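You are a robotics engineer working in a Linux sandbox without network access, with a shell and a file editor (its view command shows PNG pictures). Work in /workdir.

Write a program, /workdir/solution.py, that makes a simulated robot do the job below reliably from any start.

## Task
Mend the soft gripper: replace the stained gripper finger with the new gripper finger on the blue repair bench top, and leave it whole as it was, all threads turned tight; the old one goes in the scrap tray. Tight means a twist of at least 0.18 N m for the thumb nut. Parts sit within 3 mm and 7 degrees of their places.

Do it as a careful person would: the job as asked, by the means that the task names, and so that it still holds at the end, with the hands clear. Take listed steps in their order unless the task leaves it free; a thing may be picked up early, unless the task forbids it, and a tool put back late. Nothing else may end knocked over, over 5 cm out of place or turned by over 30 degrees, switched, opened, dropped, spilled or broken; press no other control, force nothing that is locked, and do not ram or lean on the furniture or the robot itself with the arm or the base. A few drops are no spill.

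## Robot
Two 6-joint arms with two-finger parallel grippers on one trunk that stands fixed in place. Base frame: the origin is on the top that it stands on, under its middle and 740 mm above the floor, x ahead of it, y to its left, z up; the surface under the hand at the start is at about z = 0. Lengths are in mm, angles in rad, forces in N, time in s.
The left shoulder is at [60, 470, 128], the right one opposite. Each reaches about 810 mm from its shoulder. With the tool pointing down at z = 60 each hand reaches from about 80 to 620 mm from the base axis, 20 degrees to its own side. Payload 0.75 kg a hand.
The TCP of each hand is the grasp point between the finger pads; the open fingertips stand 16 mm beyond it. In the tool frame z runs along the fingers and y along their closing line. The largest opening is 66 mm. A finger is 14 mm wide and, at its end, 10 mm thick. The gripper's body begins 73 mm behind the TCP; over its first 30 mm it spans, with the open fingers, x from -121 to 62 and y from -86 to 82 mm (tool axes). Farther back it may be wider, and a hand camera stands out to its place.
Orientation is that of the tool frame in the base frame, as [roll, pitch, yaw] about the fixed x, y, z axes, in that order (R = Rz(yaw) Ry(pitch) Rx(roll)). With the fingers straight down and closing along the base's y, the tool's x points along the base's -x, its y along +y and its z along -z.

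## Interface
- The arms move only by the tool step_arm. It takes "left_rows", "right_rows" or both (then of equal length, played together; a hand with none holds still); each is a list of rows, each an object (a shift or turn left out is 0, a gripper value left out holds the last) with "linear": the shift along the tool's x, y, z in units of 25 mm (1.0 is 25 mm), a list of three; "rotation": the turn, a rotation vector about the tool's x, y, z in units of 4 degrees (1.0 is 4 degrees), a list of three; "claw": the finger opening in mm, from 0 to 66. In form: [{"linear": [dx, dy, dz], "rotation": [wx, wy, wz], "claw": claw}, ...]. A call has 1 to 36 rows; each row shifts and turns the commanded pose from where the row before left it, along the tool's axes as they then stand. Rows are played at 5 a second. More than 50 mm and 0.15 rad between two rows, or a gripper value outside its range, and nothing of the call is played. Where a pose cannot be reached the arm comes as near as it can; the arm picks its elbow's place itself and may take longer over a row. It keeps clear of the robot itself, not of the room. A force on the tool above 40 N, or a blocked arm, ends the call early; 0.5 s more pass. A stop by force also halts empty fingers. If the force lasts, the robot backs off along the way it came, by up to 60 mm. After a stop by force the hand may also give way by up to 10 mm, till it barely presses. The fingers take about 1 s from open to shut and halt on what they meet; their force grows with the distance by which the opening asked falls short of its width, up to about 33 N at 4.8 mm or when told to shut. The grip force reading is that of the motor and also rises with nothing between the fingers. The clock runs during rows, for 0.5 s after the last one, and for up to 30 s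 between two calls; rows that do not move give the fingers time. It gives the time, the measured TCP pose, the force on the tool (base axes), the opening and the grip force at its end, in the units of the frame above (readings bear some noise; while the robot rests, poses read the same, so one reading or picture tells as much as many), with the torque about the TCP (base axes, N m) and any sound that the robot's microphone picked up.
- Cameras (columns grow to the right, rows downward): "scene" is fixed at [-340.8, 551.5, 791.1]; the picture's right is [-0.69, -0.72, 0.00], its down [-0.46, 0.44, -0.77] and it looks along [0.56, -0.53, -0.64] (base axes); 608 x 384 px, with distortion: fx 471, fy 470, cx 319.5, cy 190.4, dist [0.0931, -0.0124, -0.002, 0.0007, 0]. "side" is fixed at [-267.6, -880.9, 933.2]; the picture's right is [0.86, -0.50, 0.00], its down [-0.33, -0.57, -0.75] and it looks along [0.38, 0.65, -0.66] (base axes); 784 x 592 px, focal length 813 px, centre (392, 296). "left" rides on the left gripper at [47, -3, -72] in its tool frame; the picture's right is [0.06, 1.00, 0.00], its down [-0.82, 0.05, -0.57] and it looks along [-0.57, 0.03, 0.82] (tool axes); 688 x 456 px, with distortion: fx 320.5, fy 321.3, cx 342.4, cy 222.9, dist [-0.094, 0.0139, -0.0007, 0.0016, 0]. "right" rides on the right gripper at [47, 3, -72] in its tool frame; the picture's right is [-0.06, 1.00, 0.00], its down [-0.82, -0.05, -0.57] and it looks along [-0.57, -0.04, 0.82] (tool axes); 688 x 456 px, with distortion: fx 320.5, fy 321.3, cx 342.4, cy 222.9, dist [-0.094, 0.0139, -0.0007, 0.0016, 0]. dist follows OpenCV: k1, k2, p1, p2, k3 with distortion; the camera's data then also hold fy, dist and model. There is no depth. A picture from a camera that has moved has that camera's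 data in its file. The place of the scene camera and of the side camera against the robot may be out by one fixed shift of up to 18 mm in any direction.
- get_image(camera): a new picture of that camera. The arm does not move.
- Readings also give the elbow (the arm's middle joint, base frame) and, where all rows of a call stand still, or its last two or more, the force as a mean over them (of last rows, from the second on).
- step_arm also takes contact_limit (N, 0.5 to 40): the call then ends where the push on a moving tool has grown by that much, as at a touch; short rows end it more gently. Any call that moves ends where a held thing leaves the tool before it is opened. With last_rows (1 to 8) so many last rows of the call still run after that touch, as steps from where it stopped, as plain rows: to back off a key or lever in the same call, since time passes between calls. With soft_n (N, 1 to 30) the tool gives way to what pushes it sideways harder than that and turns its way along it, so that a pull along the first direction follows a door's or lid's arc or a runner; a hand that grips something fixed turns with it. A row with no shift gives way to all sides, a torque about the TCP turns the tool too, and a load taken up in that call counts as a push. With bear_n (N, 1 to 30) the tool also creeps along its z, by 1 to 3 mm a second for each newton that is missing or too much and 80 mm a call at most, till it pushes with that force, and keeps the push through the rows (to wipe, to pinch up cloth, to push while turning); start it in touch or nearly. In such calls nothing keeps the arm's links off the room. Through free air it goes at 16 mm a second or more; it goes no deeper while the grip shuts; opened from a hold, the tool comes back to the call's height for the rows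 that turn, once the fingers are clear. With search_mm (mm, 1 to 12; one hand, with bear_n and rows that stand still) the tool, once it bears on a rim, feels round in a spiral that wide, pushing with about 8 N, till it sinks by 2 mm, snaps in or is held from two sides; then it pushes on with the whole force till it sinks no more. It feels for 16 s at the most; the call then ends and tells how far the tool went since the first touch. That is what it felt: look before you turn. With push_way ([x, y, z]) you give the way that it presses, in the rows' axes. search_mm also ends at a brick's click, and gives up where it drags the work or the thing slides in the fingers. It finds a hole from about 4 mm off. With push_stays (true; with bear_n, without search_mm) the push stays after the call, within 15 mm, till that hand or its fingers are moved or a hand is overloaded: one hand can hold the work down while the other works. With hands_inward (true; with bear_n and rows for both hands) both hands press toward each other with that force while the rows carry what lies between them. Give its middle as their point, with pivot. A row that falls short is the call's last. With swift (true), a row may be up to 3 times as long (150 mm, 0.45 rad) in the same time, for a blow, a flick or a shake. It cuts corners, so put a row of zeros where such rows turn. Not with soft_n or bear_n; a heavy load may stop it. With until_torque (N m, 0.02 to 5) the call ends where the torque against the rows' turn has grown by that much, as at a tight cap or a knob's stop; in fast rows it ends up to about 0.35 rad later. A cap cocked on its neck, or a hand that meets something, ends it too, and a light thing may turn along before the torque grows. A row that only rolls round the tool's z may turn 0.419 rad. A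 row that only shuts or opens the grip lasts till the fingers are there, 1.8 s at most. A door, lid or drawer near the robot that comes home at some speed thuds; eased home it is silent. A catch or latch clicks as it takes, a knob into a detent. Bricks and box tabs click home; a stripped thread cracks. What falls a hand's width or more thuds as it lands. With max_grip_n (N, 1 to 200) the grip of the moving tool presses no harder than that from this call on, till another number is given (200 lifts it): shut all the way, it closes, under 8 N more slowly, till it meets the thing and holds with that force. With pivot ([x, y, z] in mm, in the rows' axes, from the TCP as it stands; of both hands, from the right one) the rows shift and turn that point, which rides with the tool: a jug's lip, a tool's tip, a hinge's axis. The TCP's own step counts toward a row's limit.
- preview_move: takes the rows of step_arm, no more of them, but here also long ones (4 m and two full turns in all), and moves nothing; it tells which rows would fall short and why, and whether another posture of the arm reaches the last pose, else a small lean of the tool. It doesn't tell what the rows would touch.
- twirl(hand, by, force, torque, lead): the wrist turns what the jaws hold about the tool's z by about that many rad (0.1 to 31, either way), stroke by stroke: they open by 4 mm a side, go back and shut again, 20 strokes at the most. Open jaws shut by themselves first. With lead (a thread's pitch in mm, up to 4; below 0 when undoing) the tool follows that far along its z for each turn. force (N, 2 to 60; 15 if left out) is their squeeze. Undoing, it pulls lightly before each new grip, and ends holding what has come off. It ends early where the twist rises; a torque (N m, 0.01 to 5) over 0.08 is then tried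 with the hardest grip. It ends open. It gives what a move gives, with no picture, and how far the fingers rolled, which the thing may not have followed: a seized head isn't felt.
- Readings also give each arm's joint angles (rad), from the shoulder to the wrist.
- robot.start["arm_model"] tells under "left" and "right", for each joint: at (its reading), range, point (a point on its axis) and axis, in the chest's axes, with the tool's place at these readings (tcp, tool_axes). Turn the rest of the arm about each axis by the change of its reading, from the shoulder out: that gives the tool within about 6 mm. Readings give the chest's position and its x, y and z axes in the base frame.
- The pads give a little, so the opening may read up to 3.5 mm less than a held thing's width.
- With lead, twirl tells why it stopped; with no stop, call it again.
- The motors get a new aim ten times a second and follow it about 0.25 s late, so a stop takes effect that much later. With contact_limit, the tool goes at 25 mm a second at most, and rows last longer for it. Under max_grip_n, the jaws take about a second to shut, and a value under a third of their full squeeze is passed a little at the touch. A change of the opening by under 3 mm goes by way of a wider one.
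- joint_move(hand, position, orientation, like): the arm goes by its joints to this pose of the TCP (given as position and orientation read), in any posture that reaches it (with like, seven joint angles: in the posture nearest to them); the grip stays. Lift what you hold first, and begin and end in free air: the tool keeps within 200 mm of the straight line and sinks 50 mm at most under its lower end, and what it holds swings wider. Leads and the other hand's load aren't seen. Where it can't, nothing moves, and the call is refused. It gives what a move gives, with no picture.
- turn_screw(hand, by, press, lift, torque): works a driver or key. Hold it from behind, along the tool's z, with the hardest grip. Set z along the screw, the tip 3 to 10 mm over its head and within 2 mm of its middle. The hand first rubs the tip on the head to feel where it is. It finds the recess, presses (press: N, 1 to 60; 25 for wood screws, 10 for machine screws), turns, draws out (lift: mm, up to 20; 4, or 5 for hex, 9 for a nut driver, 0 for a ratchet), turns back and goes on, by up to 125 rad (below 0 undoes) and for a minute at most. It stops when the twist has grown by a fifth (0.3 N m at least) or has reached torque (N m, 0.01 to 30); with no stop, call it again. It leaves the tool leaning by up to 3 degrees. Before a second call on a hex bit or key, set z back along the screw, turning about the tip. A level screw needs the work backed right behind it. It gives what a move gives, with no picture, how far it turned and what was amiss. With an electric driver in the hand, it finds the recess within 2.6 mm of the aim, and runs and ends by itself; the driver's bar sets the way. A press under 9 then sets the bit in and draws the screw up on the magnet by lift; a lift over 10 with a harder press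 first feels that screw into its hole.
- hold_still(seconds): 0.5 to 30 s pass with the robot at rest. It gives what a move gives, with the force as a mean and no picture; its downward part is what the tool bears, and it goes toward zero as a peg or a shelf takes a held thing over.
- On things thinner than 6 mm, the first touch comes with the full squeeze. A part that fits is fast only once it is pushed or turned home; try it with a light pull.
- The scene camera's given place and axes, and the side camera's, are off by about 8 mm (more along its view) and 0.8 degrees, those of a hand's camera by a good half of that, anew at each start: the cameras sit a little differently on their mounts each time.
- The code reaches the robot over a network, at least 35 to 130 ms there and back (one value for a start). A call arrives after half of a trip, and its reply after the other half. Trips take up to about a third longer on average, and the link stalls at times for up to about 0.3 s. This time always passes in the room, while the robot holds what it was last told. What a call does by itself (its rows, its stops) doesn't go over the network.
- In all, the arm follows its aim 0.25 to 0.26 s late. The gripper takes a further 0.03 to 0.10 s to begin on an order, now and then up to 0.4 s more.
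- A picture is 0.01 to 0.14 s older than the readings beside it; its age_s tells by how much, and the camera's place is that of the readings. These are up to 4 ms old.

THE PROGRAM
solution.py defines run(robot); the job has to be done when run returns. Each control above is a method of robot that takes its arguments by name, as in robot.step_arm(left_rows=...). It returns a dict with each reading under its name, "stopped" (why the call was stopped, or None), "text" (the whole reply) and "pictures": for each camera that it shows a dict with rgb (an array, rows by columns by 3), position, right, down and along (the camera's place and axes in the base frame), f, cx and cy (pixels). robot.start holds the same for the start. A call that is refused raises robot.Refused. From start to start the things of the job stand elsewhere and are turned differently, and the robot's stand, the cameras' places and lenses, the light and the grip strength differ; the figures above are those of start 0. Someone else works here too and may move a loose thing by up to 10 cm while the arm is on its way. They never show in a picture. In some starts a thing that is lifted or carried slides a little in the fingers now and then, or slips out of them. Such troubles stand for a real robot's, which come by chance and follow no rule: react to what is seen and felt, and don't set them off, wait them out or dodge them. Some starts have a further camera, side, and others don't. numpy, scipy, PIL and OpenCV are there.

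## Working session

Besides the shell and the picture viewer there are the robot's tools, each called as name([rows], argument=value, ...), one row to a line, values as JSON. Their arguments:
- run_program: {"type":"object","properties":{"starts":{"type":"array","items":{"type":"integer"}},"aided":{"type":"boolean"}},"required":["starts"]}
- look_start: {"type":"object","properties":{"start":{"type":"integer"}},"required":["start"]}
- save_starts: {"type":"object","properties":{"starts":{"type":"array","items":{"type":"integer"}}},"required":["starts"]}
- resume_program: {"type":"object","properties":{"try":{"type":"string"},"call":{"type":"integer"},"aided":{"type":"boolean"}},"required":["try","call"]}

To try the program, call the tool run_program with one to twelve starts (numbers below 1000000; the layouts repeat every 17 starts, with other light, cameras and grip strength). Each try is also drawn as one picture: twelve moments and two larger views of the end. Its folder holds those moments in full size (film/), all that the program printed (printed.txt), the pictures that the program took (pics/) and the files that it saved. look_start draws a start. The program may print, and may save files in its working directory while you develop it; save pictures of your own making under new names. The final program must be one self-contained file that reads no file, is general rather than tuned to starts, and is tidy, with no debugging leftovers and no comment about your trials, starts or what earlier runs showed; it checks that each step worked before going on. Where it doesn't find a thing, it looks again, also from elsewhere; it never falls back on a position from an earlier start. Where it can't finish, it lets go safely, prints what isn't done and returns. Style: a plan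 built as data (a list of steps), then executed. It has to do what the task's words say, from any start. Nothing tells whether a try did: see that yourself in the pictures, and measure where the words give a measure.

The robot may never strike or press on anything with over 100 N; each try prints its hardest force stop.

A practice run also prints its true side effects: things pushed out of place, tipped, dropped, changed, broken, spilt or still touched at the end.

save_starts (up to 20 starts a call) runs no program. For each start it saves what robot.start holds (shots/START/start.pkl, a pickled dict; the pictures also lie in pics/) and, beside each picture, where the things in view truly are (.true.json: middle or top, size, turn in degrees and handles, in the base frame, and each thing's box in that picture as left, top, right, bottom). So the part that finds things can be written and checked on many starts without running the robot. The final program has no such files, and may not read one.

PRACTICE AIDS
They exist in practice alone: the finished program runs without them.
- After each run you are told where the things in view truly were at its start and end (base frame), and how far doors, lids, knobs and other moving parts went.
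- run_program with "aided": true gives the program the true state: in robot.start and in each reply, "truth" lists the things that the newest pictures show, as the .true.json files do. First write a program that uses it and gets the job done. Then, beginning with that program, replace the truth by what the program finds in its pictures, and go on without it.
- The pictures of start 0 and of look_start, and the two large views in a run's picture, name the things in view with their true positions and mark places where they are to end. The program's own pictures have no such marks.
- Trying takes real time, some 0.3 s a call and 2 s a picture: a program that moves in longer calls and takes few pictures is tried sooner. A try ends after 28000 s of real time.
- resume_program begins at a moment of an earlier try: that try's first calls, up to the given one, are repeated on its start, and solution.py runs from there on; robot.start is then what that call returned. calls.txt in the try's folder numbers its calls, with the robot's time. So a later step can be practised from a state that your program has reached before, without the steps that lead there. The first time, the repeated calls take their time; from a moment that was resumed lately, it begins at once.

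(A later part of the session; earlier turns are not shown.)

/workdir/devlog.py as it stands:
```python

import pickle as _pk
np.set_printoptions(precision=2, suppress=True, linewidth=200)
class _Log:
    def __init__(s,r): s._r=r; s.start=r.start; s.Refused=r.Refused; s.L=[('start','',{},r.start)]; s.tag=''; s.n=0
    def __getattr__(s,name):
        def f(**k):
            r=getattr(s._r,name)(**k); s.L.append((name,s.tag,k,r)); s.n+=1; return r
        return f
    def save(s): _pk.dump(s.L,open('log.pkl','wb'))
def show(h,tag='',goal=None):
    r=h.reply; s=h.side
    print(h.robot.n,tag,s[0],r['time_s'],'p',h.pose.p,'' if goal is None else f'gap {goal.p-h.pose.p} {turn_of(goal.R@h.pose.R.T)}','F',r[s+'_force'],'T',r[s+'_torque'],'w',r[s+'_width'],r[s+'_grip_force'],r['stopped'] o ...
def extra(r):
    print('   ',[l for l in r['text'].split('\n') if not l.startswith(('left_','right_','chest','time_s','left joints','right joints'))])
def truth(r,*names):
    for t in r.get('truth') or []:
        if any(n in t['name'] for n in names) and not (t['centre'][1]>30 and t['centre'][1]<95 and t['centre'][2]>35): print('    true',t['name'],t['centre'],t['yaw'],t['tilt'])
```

```bash
cd /workdir && ls && cat xp.sh && cat src/10_geometry.py src/20_models.py
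```

```text
MV.pkl
NOM.pkl
V.pkl
cs.pkl
dev.py
devlog.py
e1.py
e2.py
e3.py
e4.py
e5.py
lagan.py
mk.sh
mont.py
pics
runs
shots
solution.py
src
start0
t1.py
t10.py
t2.py
t3.py
t4.py
t5.py
t6.py
t7.py
t8.py
t9.py
trk.py
v
vl.py
xc.py
xlib.py
xp.sh
#!/bin/bash
cd /workdir; cat src/[1-4]*.py devlog.py "$@" > solution.py
"""Replaces the stained finger of the soft gripper with the new one.

Things are located by fitting edge models to the hand cameras' pictures. The soft gripper itself serves as the
reference that tells where each hand truly is; the jaws in the picture tell how each camera sits on its hand.
"""
from dataclasses import dataclass

import cv2
import numpy as np
from scipy.spatial import ConvexHull
from scipy.spatial.transform import Rotation

RANDOM = np.random.default_rng(0)


# ------------------------------------------------------------------------------------------------ geometry

class Pose:
    """A rigid transform: the axes R and the origin p of one frame in another."""

    def __init__(self, R=np.eye(3), p=(0, 0, 0)):
        self.R, self.p = np.array(R, float), np.array(p, float)

    def __matmul__(self, other):
        return Pose(self.R @ other.R, self(other.p))

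    def __call__(self, points):
        return np.asarray(points, float) @ self.R.T + self.p

    @property
    def inverse(self):
        return Pose(self.R.T, -self.R.T @ self.p)

    @property
    def yaw(self):
        return np.degrees(np.arctan2(self.R[1, 0], self.R[0, 0]))

    def moved(self, shift):
        return Pose(self.R, self.p + shift)

    def raised(self, height):
        return self.moved([0, 0, height])


def turn(degrees):
    return Rotation.from_rotvec(degrees, degrees=True).as_matrix()


def turn_of(R):
    return Rotation.from_matrix(R).as_rotvec(degrees=True)


def level(p, yaw=0.0):
    return Pose(turn([0, 0, yaw]), p)


def downward(p, yaw=0.0):
    """A tool pose with the fingers straight down; at yaw 0 its camera looks ahead."""
    return level(p, yaw) @ Pose(np.diag([-1, 1, -1]))


def norm(v):
    return np.linalg.norm(v, axis=-1)


def wrapped(degrees):
    return (degrees + 180) % 360 - 180


# ------------------------------------------------------------------------------------------------ shapes

def line(a, b, spacing=4.0):
    """Samples of a straight edge, as rows of point and tangent."""
    a, b = np.array(a, float), np.array(b, float)
    count = max(2, round(norm(b - a) / spacing))
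    points = a + np.outer((np.arange(count) + 0.5) / count, b - a)
    return np.hstack([points, np.tile((b - a) / norm(b - a), (count, 1))])


def path(corners, z, spacing=4.0):
    return np.vstack([line((*a, z), (*b, z), spacing) for a, b in zip(corners, corners[1:])])


def ring(x, y, z, radius, count=12):
    a = np.arange(count) * 2 * np.pi / count
    return np.c_[x + radius * np.cos(a), y + radius * np.sin(a), z + 0 * a, -np.sin(a), np.cos(a), 0 * a]


def prism(outline, low, high):
    """The corners of an upright convex solid."""
    return np.array([(x, y, z) for z in (low, high) for x, y in outline], float)


def box(x0, x1, y0, y1, low, high):
    return prism([(x0, y0), (x1, y0), (x1, y1), (x0, y1)], low, high)


def drum(x, y, radius, low, high):
    return prism(ring(x, y, 0, radius, 16)[:, :2], low, high)


class Shape:
    """Edges to look for, and the convex solids that may hide them."""

    def __init__(self, edges=(), solids=()):
        self.edges = np.vstack([np.zeros((0, 6)), *edges])
        self.solids = list(solids)

    def __add__(self, other):
        return Shape([self.edges, other.edges], self.solids + other.solids)

    def at(self, pose):
        return Shape([np.hstack([pose(self.edges[:, :3]), self.edges[:, 3:] @ pose.R.T])],
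                     [pose(corners) for corners in self.solids])

    def hides(self, points, eye):
        hidden = np.zeros(len(points), bool)
        for corners in self.solids:
            faces = ConvexHull(corners).equations
            inside = -(points @ faces[:, :3].T + faces[:, 3] + 0.5)
            rate = (eye - points) @ faces[:, :3].T + 1e-9
            enters = np.where(rate < 0, inside / rate, 0).max(1)
            hidden |= np.maximum(enters, 0) < np.where(rate > 0, inside / rate, 1).min(1)
        return hidden


def jaws_shape(opening):
    """The outline of the robot's own jaws, in the tool frame."""
    corners = dict(tip=(8.4, 0.4, 16.8), heel=(-1.7, 0.0, 15.9), back=(17.5, 22.1, -30.5), root=(-24.3, 6.3, -48.3),
                   a=(6.1, 3.6, -21.5), b=(10.2, 6.1, -43.5), c=(16.8, 7.2, -50.5), d=(16.9, 8.3, -55.5),
                   e=(2.9, 8.0, -55.7))
    edges = [("tip", "back", 2), ("tip", "heel", 1.2), ("heel", "root", 2), ("a", "b", 2), ("b", "c", 1),
             ("d", "e", 1.5)]
    blade = np.array([corners[k] for k in ("tip", "heel", "back", "root")] + [(-27, 6, -56), (-27, 25, -56), (22, 4, -34)])
    knuckle = np.array([(x, y, z) for x, z in ((21, -32), (27, -42), (27, -56), (-27, -56)) for y in (6, 28)])
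    shape = Shape()
    for side in (-1, 1):
        def placed(points):
            return (np.array(points) + [0, opening / 2, 0]) * [1, side, 1]
        shape += Shape([line(placed(corners[a]), placed(corners[b]), spacing) for a, b, spacing in edges],
                       [placed(blade), placed(knuckle)])
    return shape


def finger_shape():
    """A gripper finger: the origin lies under its stud hole, the tip along -x, the gripping face toward +y."""
    outline = [(-115, 16), (28, 16), (28, -16), (-14, -16), (-115, 10), (-115, 16)]
    edges = [path(outline, 20, 3), ring(0, 0, 20, 3.5, 16), ring(19, 0, 20, 2.8, 12), path(outline[1:], 0, 4),
             line((-30, 16, 0), (28, 16, 0)), line((-15, -12, 20), (-15, 12, 20), 3)]
    edges += [line((x, y, 0), (x, y, 20)) for x, y in ((28, 16), (28, -16))]
    return Shape(edges, [prism(outline[:-1], 0, 20)])


def base_shape():
    """The soft gripper without its fingers: the origin lies on the bench between the studs, the housing along +x."""
    edges = [path([(-21.5, -104.5), (142.6, -104.5), (142.6, 104.5), (-21.5, 104.5), (-21.5, -104.5)], 7.7),
             path([(41.9, -65.9), (31.2, -65.9), (31.2, 65.9), (41.9, 65.9)], 35.7)]
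    solids = [box(42, 112, -78, 78, 8, 62), box(31.2, 42, -66, 66, 8, 35.7), box(112, 136, -20, 20, 14, 54)]
    for side in (-1, 1):
        edges += [ring(x, 94 * side, 10, 1.8) for x in (-11, 132)]
        edges += [path([(61, 80 * side), (61, 93.8 * side), (90, 93.8 * side), (90, 80 * side)], 38.6)]
        solids += [box(-22, 28, 21 * side, 55 * side, 8, 30), box(61, 90, 78 * side, 93.8 * side, 8, 38.6)]
    return Shape(edges, solids)


NUT_SHAPE = Shape([ring(0, 0, 16, 12.6, 32), ring(0, 0, 16, 3.5, 16), ring(0, 0, 0, 12.8, 32)],
                  [drum(0, 0, 12.6, 0, 16)])
COLLAR_SHAPE = Shape([ring(0, 0, 14, 13.6, 32), ring(0, 0, 14, 3.6, 16), ring(0, 0, 0, 13.8, 32)],
                     [drum(0, 0, 13.6, 0, 14)])
FINGER_SHAPE = finger_shape()
BASE_SHAPE = base_shape()
```

```bash
cd /workdir && cat src/30_vision.py src/40_hand.py
```

```text
# ------------------------------------------------------------------------------------------------ vision

@dataclass
class Match:
    """A fitted shape: its pose in the camera's frame and the share of its visible edges that the picture bears out."""
    pose: Pose
    share: float
    count: int

    def good(self, share, count):
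        return self.share >= share and self.count >= count


class Picture:
    BINS = 8

    def __init__(self, data):
        self.rgb = np.asarray(data["rgb"], np.float32)
        self.size = np.array(self.rgb.shape[1::-1])
        axes = np.array([data["right"], data["down"], data["along"]], float).T
        self.pose = Pose(Rotation.from_matrix(axes).as_matrix(), data["position"])
        self.focal = np.array([data["f"], data.get("fy", data["f"])])
        self.centre = np.array([data["cx"], data["cy"]]) - 0.5
        self.dist = np.array(data.get("dist", np.zeros(5)), float)
        self.tones = 16 * np.sqrt(self.rgb)
        self.edge_maps = {}

    def project(self, points):
        """Pixels of points in the camera's frame."""
        x, y = np.moveaxis(np.clip(points[..., :2] / np.maximum(points[..., 2:], 1), -2, 2), -1, 0)
        k1, k2, p1, p2, k3 = self.dist
        r = x * x + y * y
        gain = 1 + r * (k1 + r * (k2 + r * k3))
        bent = np.stack([x * gain + 2 * p1 * x * y + p2 * (r + 2 * x * x),
                         y * gain + p1 * (r + 2 * y * y) + 2 * p2 * x * y], -1)
        return bent * self.focal + self.centre

    def cast(self, pixels, camera, height):
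        """Where the rays through these pixels meet a level plane, the camera standing at the given pose."""
        matrix = np.array([[self.focal[0], 0, self.centre[0]], [0, self.focal[1], self.centre[1]], [0, 0, 1]])
        flat = cv2.undistortPoints(np.array(pixels, float).reshape(-1, 1, 2), matrix, self.dist).reshape(-1, 2)
        rays = np.c_[flat, np.ones(len(flat))] @ camera.R.T
        return camera.p + rays * ((height - camera.p[2]) / np.minimum(rays[:, 2:], -1e-3))

    def cover(self, shape, margin=3):
        """The mask of what the solids of a shape, given in the camera's frame, cover."""
        mask = np.zeros(self.rgb.shape[:2], np.uint8)
        for corners in shape.solids:
            pairs = ConvexHull(corners).simplices[:, [0, 1, 1, 2, 2, 0]].reshape(-1, 2)
            steps = np.linspace(0, 1, 8)[:, None, None]
            points = (corners[pairs[:, 0]] * steps + corners[pairs[:, 1]] * (1 - steps)).reshape(-1, 3)
            cv2.fillConvexPoly(mask, cv2.convexHull(np.round(self.project(points)).astype(np.int32)), 1)
        return cv2.dilate(mask, np.ones((2 * margin + 1,) * 2, np.uint8)) > 0

    def inside(self, pixels, mask=None):
        ok = ((pixels > 3) & (pixels < self.size - 4)).all(-1)
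        if mask is not None:
            ok[ok] = ~mask[pixels[ok][:, 1].astype(int), pixels[ok][:, 0].astype(int)]
        return ok

    def edge_map(self, blur):
        """For each direction, how near each pixel is to an edge that runs that way."""
        if not self.edge_maps:
            smooth = cv2.GaussianBlur(self.tones, (0, 0), 0.8)
            dx, dy = cv2.Sobel(smooth, -1, 1, 0) / 8, cv2.Sobel(smooth, -1, 0, 1) / 8
            strongest = (dx * dx + dy * dy).argmax(2)[..., None]
            dx, dy = (np.take_along_axis(d, strongest, 2)[..., 0] for d in (dx, dy))
            on_edge = cv2.Canny((dx * 16).astype(np.int16), (dy * 16).astype(np.int16), 40, 70, L2gradient=True) > 0
            angle = np.arctan2(dy, dx)
            self.edge_maps[0] = np.array([
                cv2.distanceTransform(np.uint8(~(on_edge & (abs(np.cos(angle - k * np.pi / self.BINS)) > 0.94))),
                                      cv2.DIST_L2, 3) for k in range(self.BINS)])
        if blur not in self.edge_maps:
            nearness = np.exp(-0.5 * (self.edge_maps[0] / blur) ** 2)
            self.edge_maps[blur] = nearness - 0.5 * np.array([cv2.blur(m, (61, 61)) for m in nearness])
        return self.edge_maps[blur]

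    def edge_offsets(self, pixels, normals, reach):
        """How far along each normal the most likely edge lies; not a number where there is none."""
        steps = np.arange(-reach - 1, reach + 1.01, 0.5)
        profile = 0
        for aside in (-1, 0, 1):
            spots = pixels[:, None] + steps[:, None] * normals[:, None] + aside * normals[:, None, ::-1] * [-1, 1]
            profile = profile + cv2.remap(self.tones, spots.astype(np.float32), None, cv2.INTER_CUBIC,
                                          borderMode=cv2.BORDER_REPLICATE) / 3
        slope = norm(profile[:, 2:] - profile[:, :-2])
        before, here, after, steps = slope[:, :-2], slope[:, 1:-1], slope[:, 2:], steps[2:-2]
        worth = np.where((here > before) & (here >= after) & (here > 4),
                         np.sqrt(here) * np.exp(-(steps / reach) ** 2), 0)
        offsets = steps + 0.25 * (before - after) / np.minimum(before - 2 * here + after, -1e-6)
        return np.where(worth.max(1) > 0, offsets[np.arange(len(pixels)), worth.argmax(1)], np.nan)

    def fit(self, shape, guess, frame, spread, mask=None):
        """Finds a shape near a guessed pose. It may be off by turns (degrees) about and shifts along the axes of
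        the frame, with the given standard deviations. Poses are in the camera's frame."""
        spread = np.array(spread, float)
        local = shape.at(frame.inverse @ guess)

        def placed(errors, points):
            errors = np.atleast_2d(errors) * spread
            R = frame.R @ turn(errors[:, :3])
            return points @ R.transpose(0, 2, 1) + frame(errors[:, 3:])[:, None]

        def pose_at(error):
            return frame @ Pose(turn(error[:3] * spread[:3]), error[3:] * spread[3:])

        def visible(error):
            pose = pose_at(error)
            edges = local.edges[~local.hides(local.edges[:, :3], pose.inverse.p)]
            pixels = self.project(pose(edges[:, :3]))
            along = self.project(pose(edges[:, :3] + 0.1 * edges[:, 3:])) - pixels
            normals = along[:, ::-1] * [1, -1] / (norm(along)[:, None] + 1e-9)
            ok = self.inside(pixels, mask)
            return edges[ok, :3], normals[ok]

        def sensitivity(error, points):
            pixels = self.project(placed(np.vstack([error, error + 1e-3 * np.eye(6)]), points))
            return pixels[0], np.moveaxis(pixels[1:] - pixels[0], 0, -1) / 1e-3

        def search(points, normals):
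            """An annealed random search; gives a few differing starts for the exact fit."""
            pixels, slopes = sensitivity(np.zeros(6), points)
            bins = np.round(np.arctan2(normals[:, 1], normals[:, 0]) * self.BINS / np.pi).astype(int) % self.BINS
            strength, ways = np.linalg.eigh(np.einsum("nij,nik->jk", slopes, slopes) / len(points))
            swarm = RANDOM.normal(size=(4000, 6)) * 1.2
            for blur in (6, 6, 4, 4, 3, 3, 2, 2, 1.5, 1.5):
                spots = np.clip(np.round(pixels + np.einsum("nij,sj->sni", slopes, swarm, optimize=True)),
                                0, self.size - 1).astype(np.int32)
                score = self.edge_map(blur)[bins, spots[..., 1], spots[..., 0]].mean(1) - 0.002 * (swarm ** 2).sum(1)
                best = swarm[np.argsort(-score)[:60]]
                stride = np.minimum(0.5, 0.6 * blur / np.sqrt(np.maximum(strength, 1e-9)))
                jumps = RANDOM.normal(size=(1200, 6)) * RANDOM.uniform(0.3, 1.5, (1200, 1))
                swarm = np.vstack([best, np.repeat(best, 20, 0) + (jumps * stride) @ ways.T])
            return best[[0, 10, 30]]

        def refine(error):
            share, points = 0.0, []
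            for reach in (4, 3, 3, 2.5, 2.5):
                points, normals = visible(error)
                if len(points) < 8:
                    return 0.0, 0, error
                pixels, slopes = sensitivity(error, points)
                offsets = np.nan_to_num(self.edge_offsets(pixels, normals, reach), nan=99)
                slopes, step = np.einsum("nij,ni->nj", slopes, normals), np.zeros(6)
                for _ in range(5):
                    weighted = slopes.T / (1 + ((offsets - slopes @ step) / (reach / 4)) ** 2) ** 2
                    step = np.linalg.solve(weighted @ slopes + np.eye(6), weighted @ offsets - error)
                error = error + step
                share = np.exp(-0.5 * ((offsets - slopes @ step) / 0.7) ** 2).mean()
            return share, len(points), error

        points, normals = visible(np.zeros(6))
        if len(points) < 8:
            return Match(guess, 0.0, 0)
        some = RANDOM.permutation(len(points))[:200]
        fits = [refine(start) for start in (np.zeros(6), *search(points[some], normals[some]))]
        share, count, error = max(fits, key=lambda fit: fit[0] - 0.002 * fit[2] @ fit[2])
        return Match(pose_at(error) @ frame.inverse @ guess, share, count)


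# ------------------------------------------------------------------------------------------------ hands

class Trouble(Exception):
    """A step did not work out."""


class Hand:
    """One arm with its jaws and its camera. Poses are true ones: the readings, less the error seen in pictures."""
    OPEN = 66.0
    PLAY = np.array([2.5, 12.0, 9.0, 2.5, 3.5, 2.5]) / 1000  # half the dead band of each joint, in rad

    def __init__(self, robot, side):
        self.robot, self.side = robot, side
        self.model = robot.start["arm_model"][side]
        self.chest = Pose(np.array(robot.start["chest axes"]).T, robot.start["chest position"])
        self.shoulder = self.chest(self.model["point"][0])
        self.reply = robot.start
        self.command = self.reading
        self.rest_lag = np.zeros(6)
        self.error = Pose()
        self.nominal_mount = self.reading.inverse @ Picture(robot.start["pictures"][side]).pose
        self.mount = self.nominal_mount

    @property
    def reading(self):
        return Pose(Rotation.from_euler("xyz", self.reply[self.side + "_orientation"]).as_matrix(),
                    self.reply[self.side + "_position"])

    @property
    def pose(self):
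        return Pose(self.error.R @ self.reading.R, self.reading.p + self.error.p)

    @property
    def camera(self):
        return self.pose @ self.mount

    @property
    def opening(self):
        return self.reply[self.side + "_width"]

    @property
    def force(self):
        return np.array(self.reply[self.side + "_force"])

    @property
    def joints(self):
        return np.array(self.reply[self.side + "_joint angles"])

    def correct(self, true_pose):
        self.error = Pose(true_pose.R @ self.reading.R.T, true_pose.p - self.reading.p)

    def jacobian(self):
        link, axes, points = self.chest, [], []
        for angle, at, point, axis in zip(self.joints, self.model["at"], self.model["point"], self.model["axis"]):
            if any(axis):
                axes.append(link.R @ axis)
                points.append(link(point))
                R = turn(np.array(axis) * np.degrees(angle - at))
                link = link @ Pose(R, point - R @ point)
        return np.vstack([np.cross(axes, self.reading.p - np.array(points)).T, np.transpose(axes)])

    def joint_steps(self, pose):
        """The small joint turns that lead from the reading to this pose."""
        gap = np.r_[pose.p - self.reading.p, np.radians(turn_of(pose.R @ self.reading.R.T))]
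        return np.linalg.solve(self.jacobian(), gap)

    def as_read(self, pose):
        return Pose(self.error.R.T @ pose.R, pose.p - self.error.p)

    def led(self, pose, lag):
        """The command that lies ahead of a pose by this lag in the joints."""
        gap = self.jacobian() @ lag
        return Pose(turn(np.degrees(gap[3:])) @ pose.R, pose.p + gap[:3])

    def bearing(self, point):
        return np.degrees(np.arctan2(*(point - self.shoulder)[1::-1]))

    def twist(self, pose):
        """How far the wrist is rolled at this pose."""
        return wrapped(pose.yaw - 180 - self.bearing(pose.p))

    def rows_to(self, goal, stride):
        """Rows that ease the command over to a goal, rolling the way that the wrist allows."""
        start = self.command
        roll = self.twist(goal) - self.twist(start) + self.bearing(goal.p) - self.bearing(start.p)
        lean = turn_of(turn([0, 0, -roll]) @ goal.R @ start.R.T)
        count = max(norm(goal.p - start.p) / stride, (abs(roll) + norm(lean)) / 7.5)
        count = int(np.ceil(count * 1.5)) if count > 1 else 1
        rows, before = [], start
        for t in np.arange(1, count + 1) / count:
            t = t * t * (3 - 2 * t)
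            pose = Pose(turn([0, 0, roll * t]) @ turn(lean * t) @ start.R, start.p + t * (goal.p - start.p))
            step = before.inverse @ pose
            rows.append({"linear": (step.p / 25).tolist(), "rotation": (turn_of(step.R) / 4).tolist()})
            before = pose
        return rows

    def play(self, rows, **options):
        """Plays rows; tells whether they ran to their end."""
        for first in range(0, len(rows), 36):
            self.reply = self.robot.step_arm(**{self.side + "_rows": rows[first:first + 36]}, **options)
            if self.reply["stopped"]:
                self.forget_command()
                return False
        return True

    def forget_command(self):
        self.command, self.rest_lag = self.reading, np.zeros(6)

    def send(self, command, stride=40.0, rests=2, **options):
        rows = self.rows_to(command, stride) + [{}] * rests
        self.command = command
        return self.play(rows, **options)

    def move(self, goal, stride=40.0):
        """A move through free air."""
        if not self.send(self.led(self.as_read(goal), self.rest_lag), stride):
            raise Trouble(f"the {self.side} arm was stopped: {self.reply['stopped']}")
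        self.learn_lag(np.zeros(6))

    def learn_lag(self, moved):
        lag = self.joint_steps(self.command)
        self.rest_lag = np.clip(self.rest_lag, lag - self.PLAY, lag + self.PLAY)
        self.rest_lag += 0.7 * (abs(moved) > 0.003) * (lag - np.sign(moved) * self.PLAY - self.rest_lag)

    def lag_toward(self, goal):
        """The lag at which each joint just follows toward the goal."""
        steps = self.joint_steps(self.as_read(goal))
        return self.rest_lag + self.PLAY * np.clip(steps / 0.001, -1, 1)

    def nudge(self, goal, stride=8.0):
        """A short move that allows for the joints' friction."""
        before = self.reading
        lag = self.lag_toward(goal)
        rows = self.rows_to(self.led(before, lag), 2.0)
        self.command = self.led(before, lag)
        command = self.led(self.as_read(goal), lag)
        rows += self.rows_to(command, stride) + [{}] * 2
        self.command = command
        if not self.play(rows):
            raise Trouble(f"the {self.side} arm was stopped: {self.reply['stopped']}")
        self.learn_lag(-self.joint_steps(before))

    def is_at(self, goal, sideways, upward=1.5, degrees=1.0):
        gap = goal.p - self.pose.p
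        return norm(gap[:2]) <= sideways and abs(gap[2]) <= upward and norm(turn_of(goal.R @ self.pose.R.T)) <= degrees

    def go(self, goal, sideways=1.0, upward=1.5, stride=40.0):
        """Moves to the goal and corrects what the soft joints leave over."""
        if not self.is_at(goal, 25, 45, 10):
            self.move(goal, stride)
        for _ in range(4):
            if self.is_at(goal, sideways, upward):
                break
            self.nudge(goal)

    def set_jaws(self, opening, grip=200):
        self.play([{"claw": opening}, {}, {}], max_grip_n=grip)

    def look(self):
        return Picture(self.robot.get_image(camera=self.side)["pictures"][self.side])

    def jaws_mask(self, picture):
        return picture.cover(jaws_shape(self.opening).at(self.mount.inverse))

    def calibrate(self, picture):
        """Finds how the camera sits on the hand, from the open jaws in its picture."""
        guess = self.nominal_mount.inverse
        match = picture.fit(Shape([jaws_shape(self.OPEN).edges]), guess, Pose(guess.R), [0.35] * 3 + [4] * 3)
        if match.good(0.65, 100):
            self.mount = match.pose.inverse
        return match.good(0.65, 100)
```

```bash
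cd /workdir && cat devlog.py xc.py e5.py dev.py mont.py
```

```text
import pickle as _pk
np.set_printoptions(precision=2, suppress=True, linewidth=200)
class _Log:
    def __init__(s,r): s._r=r; s.start=r.start; s.Refused=r.Refused; s.L=[('start','',{},r.start)]; s.tag=''; s.n=0
    def __getattr__(s,name):
        def f(**k):
            r=getattr(s._r,name)(**k); s.L.append((name,s.tag,k,r)); s.n+=1; return r
        return f
    def save(s): _pk.dump(s.L,open('log.pkl','wb'))
def show(h,tag='',goal=None):
    r=h.reply; s=h.side
    print(h.robot.n,tag,s[0],r['time_s'],'p',h.pose.p,'' if goal is None else f'gap {goal.p-h.pose.p} {turn_of(goal.R@h.pose.R.T)}','F',r[s+'_force'],'T',r[s+'_torque'],'w',r[s+'_width'],r[s+'_grip_force'],r['stopped'] or '')
def extra(r):
    print('   ',[l for l in r['text'].split('\n') if not l.startswith(('left_','right_','chest','time_s','left joints','right joints'))])
def truth(r,*names):
    for t in r.get('truth') or []:
        if any(n in t['name'] for n in names) and not (t['centre'][1]>30 and t['centre'][1]<95 and t['centre'][2]>35): print('    true',t['name'],t['centre'],t['yaw'],t['tilt'])
FIX=level([182,0,0])
def fixture(n):
    sh=BASE_SHAPE+FINGER_SHAPE.at(Pose(np.diag([1,-1,1]),[0,38,30]))+COLLAR_SHAPE.at(level([0,38,50]))+NUT_SHAPE.at(level([0,38,64]))
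    for k,(s,z) in enumerate(((FINGER_SHAPE,30),(COLLAR_SHAPE,50),(NUT_SHAPE,64))):
        if k<n: sh+=s.at(level([0,-38,z]))
    return sh
def sight(h,n,wide=False,held=None):
    c=h.look(); cam=h.camera; mask=h.jaws_mask(c)
    if held is not None: mask|=c.cover(held.at(h.mount.inverse))
    m=c.fit(fixture(n),cam.inverse@FIX,cam.inverse@level(h.pose.p),[3,3,2,9,9,9] if wide else [.7,.7,.7,2,2,2],mask)
    if m.share>.5: h.correct(FIX@m.pose.inverse@h.mount.inverse)
    print('  sight',round(m.share,2),m.count,turn_of(h.error.R),h.error.p); return c
def run(robot):
    robot=_Log(robot)
    try: main(robot)
    finally: robot.save()
def mark(robot,name,*hands,**kw):
    _pk.dump(([{k:(('P',v.R,v.p) if isinstance(v,Pose) else v) for k,v in vars(h).items() if k!='robot'} for h in hands],{k:(('P',v.R,v.p) if isinstance(v,Pose) else v) for k,v in kw.items()},robot.n),open(name+'.pkl','wb')); print('MARK',name,robot.n)
def unmark(robot,path):
    hs,kw,n=_pk.load(open('/workdir/runs/'+path+'.pkl','rb')); out=[]; robot.n=n
    f=lambda v: Pose(v[1],v[2]) if isinstance(v,tuple) and isinstance(v[0],str) else v
    for d in hs:
        h=Hand.__new__(Hand); h.__dict__.update({k:f(v) for k,v in d.items()}); h.robot=robot; out.append(h)
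    return out+[{k:f(v) for k,v in kw.items()}]
def roll(h,deg,rise=0,per=20,**o):
    n=int(np.ceil(abs(deg)/per)); h.command=h.command@Pose(turn([0,0,deg]),[0,0,-rise])
    return h.play([{'rotation':[0,0,deg/n/4],'linear':[0,0,-rise/n/25]}]*n+[{}],**o)
def tr(h,*names):
    truth(h.robot.L[-1][3],*names)
def main(robot):
    L,R=Hand(robot,'left'),Hand(robot,'right')
    for h in(L,R): print(h.calibrate(Picture(robot.start['pictures'][h.side])))
    L.move(downward([230,250,220],0))
    R.move(downward([182,-38,170],-20)); sight(R,3,True)
    y0=R.bearing(np.array([182,-38,0]))-160
    g=downward([182,-38,110],y0); R.move(g)
    for p in ([182,-38,110],[184,-38,110],[184,-36,110],[182,-37,110],[182,-38,110]):
        g=downward(p,y0); R.nudge(g); show(R,'nudge',g)
        R.nudge(g); show(R,'nudge2',g)
    sight(R,3); R.go(g,.5); show(R,'go',g); R.set_jaws(36)
    z=82
    for i in range(10):
        g=downward([182,-38,z],y0); R.go(g,.8,1.5); show(R,'at',g)
        R.set_jaws(0); show(R,'shut',g); roll(R,-320,.89); z+=.89; show(R,'rolled',g)
        if i>=4:
            c0=R.command; z0=R.pose.p[2]
            R.nudge(R.pose.raised(5)); show(R,'pull',g); sight(R,2); tr(R,'nut')
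            if R.pose.p[2]>z0+3.5: break
            R.send(c0,3)
        R.set_jaws(36); roll(R,320,0,23)
    g=R.pose.raised(25); R.nudge(g); show(R,'up',g); sight(R,2); tr(R,'nut')
    mark(robot,'off',L,R)
import glob,pickle,time
src=''.join(open(f).read() for f in sorted(glob.glob('/workdir/src/*.py')))
exec(compile(src,'src','exec'))
np.set_printoptions(precision=2, suppress=True, linewidth=200)
def load(run):
    d=glob.glob(f'/workdir/runs/{run}*')[0]
    L=pickle.load(open(d+'/log.pkl','rb')); out=[]; last=None
    for n,tag,k,r in L:
        if 'left_position' in r: last=r
        if n=='get_image':
            c=Picture(r['pictures'][k['camera']]); c.name=k['camera']; c.read=last; c.tag=tag; c.truth=r.get('truth'); out.append(c)
    return L,out
def overlay(c,shape,pose,mask=None,k=2,im=None,col=(255,0,255)):
    if im is None:
        im=c.rgb.copy()
        if mask is not None: im[mask]=im[mask]*.7+[40,0,0]
        im=cv2.resize(im.astype(np.uint8),None,fx=k,fy=k,interpolation=cv2.INTER_CUBIC)
    P=shape.edges[:,:3]; P=P[~shape.hides(P,pose.inverse.p)]; uv=c.project(pose(P)); uv=uv[c.inside(uv,mask)]
    for u in uv: cv2.circle(im,tuple(np.round(((u+.5)*k-.5)*8).astype(int)),7,col,-1,cv2.LINE_AA,3)
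    return im
def sheet(ims,cols,name='/workdir/v/a.png'):
    ims=[np.uint8(i) for i in ims]; ims=ims+[ims[0]*0]*(-len(ims)%cols)
    cv2.imwrite(name,np.vstack([np.hstack(ims[i:i+cols]) for i in range(0,len(ims),cols)])[...,::-1])
import sys
from PIL import Image, ImageDraw
out,cols=sys.argv[1],int(sys.argv[2]); fs=sys.argv[3:]
ims=[Image.open(f).convert('RGB') for f in fs]
w=max(i.width for i in ims);h=max(i.height for i in ims)
W=Image.new('RGB',(w*cols,h*((len(ims)+cols-1)//cols)))
for k,(i,f) in enumerate(zip(ims,fs)):
    ImageDraw.Draw(i).text((3,3),f.split('/')[-1],fill=(255,255,0)); W.paste(i,(w*(k%cols),h*(k//cols)))
W.save(out)
```

View /workdir/start0/pics/000_scene.png

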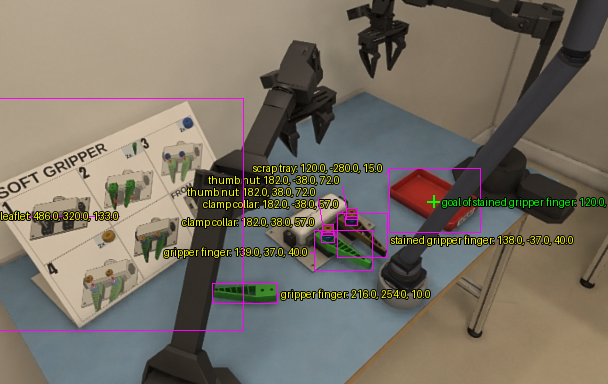

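View /workdir/start0/pics/000_side.png

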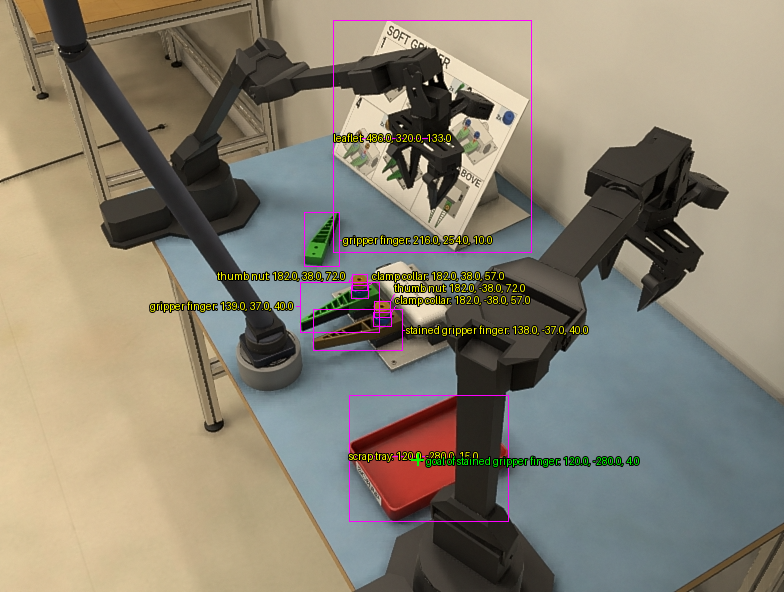

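```bash
cd /workdir && ls runs/006_start0 runs/006_start0/pics; tail -20 runs/006_start0/printed.txt; tail -5 runs/006_start0/calls.txt; cat shots/0/pics/*scene*.true.json | head -80
```

```text
runs/006_start0:
calls.txt
film
film.png
log.pkl
off.pkl
pics
printed.txt
solution.py

runs/006_start0/pics:
000_left.json
000_left.png
000_right.json
000_right.png
000_scene.json
000_scene.png
000_side.json
000_side.png
004_right.json
004_right.png
021_right.json
021_right.png
070_right.json
070_right.png
084_right.json
084_right.png
096_right.json
096_right.png
099_right.json
099_right.png
48 rolled r 125.0 p [181.13 -38.61  84.66] gap [0.87 0.61 0.9 ] [ 0.26  0.14 40.36] F [-0.3, -0.7, 1.9] T [0.11, -0.22, -0.02] w 24.3 32.6 
49 pull r 128.6 p [181.03 -38.71  85.06] gap [0.97 0.71 0.5 ] [ 0.53  0.18 40.58] F [1.1, 3.7, -21.2] T [0.14, -0.03, -0.04] w 24.3 33.3 
  sight 0.7 269 [ 1.84  1.39 -0.62] [-4.92  2.99  0.16]
    true thumb nut [182.0, -38.0, 76.0] 68.0 0
57 at r 150.3 p [183.78 -36.61  87.86] gap [-1.78 -1.39 -1.41] [-0.07  0.16  0.08] F [-1.9, -4.1, -1.2] T [0.07, 0.01, 0.01] w 36.3 0.1 
58 shut r 151.7 p [182.08 -35.51  87.66] gap [-0.08 -2.49 -1.21] [-0.08  0.28 -0.21] F [-2.1, -3.8, 3.0] T [-0.06, 0.11, -0.02] w 24.9 32.9 
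59 rolled r 155.8 p [183.48 -36.51  87.86] gap [-1.48 -1.49 -1.41] [-0.21  0.13 40.2 ] F [-0.8, -0.8, 1.6] T [-0.17, -0.06, -0.06] w 24.9 32.8 
60 pull r 158.6 p [183.58 -36.51  87.86] gap [-1.58 -1.49 -1.41] [-0.22  0.07 40.2 ] F [1.5, 3.4, -17.7] T [0.16, -0.13, 0.02] w 24.9 33.0 
  sight 0.71 282 [ 1.75  1.41 -0.66] [-4.96  3.13  0.23]
    true thumb nut [182.0, -38.0, 77.0] 25.0 0
67 at r 175.6 p [182.54 -38.47  86.23] gap [-0.54  0.47  1.11] [ 0.47 -0.24  0.34] F [-1.0, -4.9, -0.8] T [0.07, 0.01, 0.01] w 35.8 0.0 
68 shut r 177.0 p [182.24 -38.27  86.33] gap [-0.24  0.27  1.01] [ 0.47 -0.24  0.34] F [-2.2, -5.1, 0.4] T [0.1, 0.02, 0.0] w 24.7 32.8 
69 rolled r 181.1 p [182.14 -37.67  86.93] gap [-0.14 -0.33  0.41] [ 0.71  0.15 40.61] F [-0.6, -3.0, 0.3] T [-0.02, -0.04, 0.0] w 24.8 33.0 
70 pull r 183.9 p [181.54 -37.37  91.53] gap [ 0.46 -0.63 -4.19] [ 1.01  0.18 40.31] F [-0.2, -0.3, -3.2] T [0.1, -0.01, 0.0] w 24.8 33.0 
  sight 0.73 285 [ 1.83  1.56 -0.6 ] [-4.8   3.17 -0.05]
    true thumb nut [181.0, -37.0, 83.0] -17.0 1
72 up r 187.3 p [181.9  -35.83 117.25] gap [-0.2 -1.5 -1. ] [-0.18  0.13  0.07] F [1.0, 0.1, -2.7] T [0.09, -0.01, -0.01] w 24.8 33.3 
  sight 0.74 326 [ 1.79  1.41 -0.52] [-5.16  2.98  0.3 ]
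    true thumb nut [181.0, -36.0, 109.0] -17.0 1
MARK off 73
69 181.1 s step_arm
70 183.9 s step_arm
71 184.0 s get_image
72 187.3 s step_arm
73 187.4 s get_image
{"time_s": 0.0, "things": [{"name": "gripper finger", "centre": [139.0, 37.0, 40.0], "size": [34.0, 143.0, 20.0], "yaw": 90.0, "tilt": 180, "foot_top_z": [30.0, 50.0], "box": [314, 230, 372, 270]}, {"name": "gripper finger", "centre": [216.0, 254.0, 10.0], "size": [34.0, 143.0, 20.0], "yaw": 141.0, "tilt": 0, "foot_top_z": [0.0, 20.0], "box": [212, 283, 277, 303]}, {"name": "clamp collar", "centre": [182.0, 38.0, 57.0], "size": [28.0, 28.0, 14.0], "yaw": -90.0, "tilt": 0, "foot_top_z": [50.0, 64.0], "box": [321, 232, 334, 242]}, {"name": "clamp collar", "centre": [182.0, -38.0, 57.0], "size": [28.0, 28.0, 14.0], "yaw": -90.0, "tilt": 0, "foot_top_z": [50.0, 64.0], "box": [345, 216, 357, 225]}, {"name": "thumb nut", "centre": [182.0, 38.0, 72.0], "size": [26.0, 26.0, 16.0], "yaw": -90.0, "tilt": 0, "foot_top_z": [64.0, 80.0], "box": [322, 224, 333, 235]}, {"name": "thumb nut", "centre": [182.0, -38.0, 72.0], "size": [26.0, 26.0, 16.0], "yaw": -90.0, "tilt": 0, "foot_top_z": [64.0, 80.0], "box": [346, 208, 357, 219]}, {"name": "stained gripper finger", "centre": [138.0, -37.0, 40.0], "size": [34.0, 143.0, 20.0], "yaw": -90.0, "tilt": 0, "foot_top_z": [30.0, 50.0], "box": [337, 213, 387, 257]}, {"name": "grip scrap", "top": [120.0, -280.0, 4.0], "size": [124.0, 184.0], "yaw": -90.0}, {"name": "scrap tray", "centre": [120.0, -280.0, 15.0], "size": [130.0, 190.0, 30.0], "yaw": -90.0, "tilt": 0, "foot_top_z": [0.0, 30.0], "box": [389, 168, 480, 232]}, {"name": "leaflet", "centre": [486.0, 320.0, 133.0], "size": [420.0, 193.0, 265.0], "yaw": -84.0, "tilt": 0, "foot_top_z": [0.0, 265.0], "box": [-4, 98, 243, 330]}]}
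```

```bash
cd /workdir && python3 -c "
from PIL import Image
a=Image.open('runs/006_start0/pics/099_right.png'); a.resize((a.width*2,a.height*2),Image.BICUBIC).save('v/a.png')"
```

```text
(no output)
```

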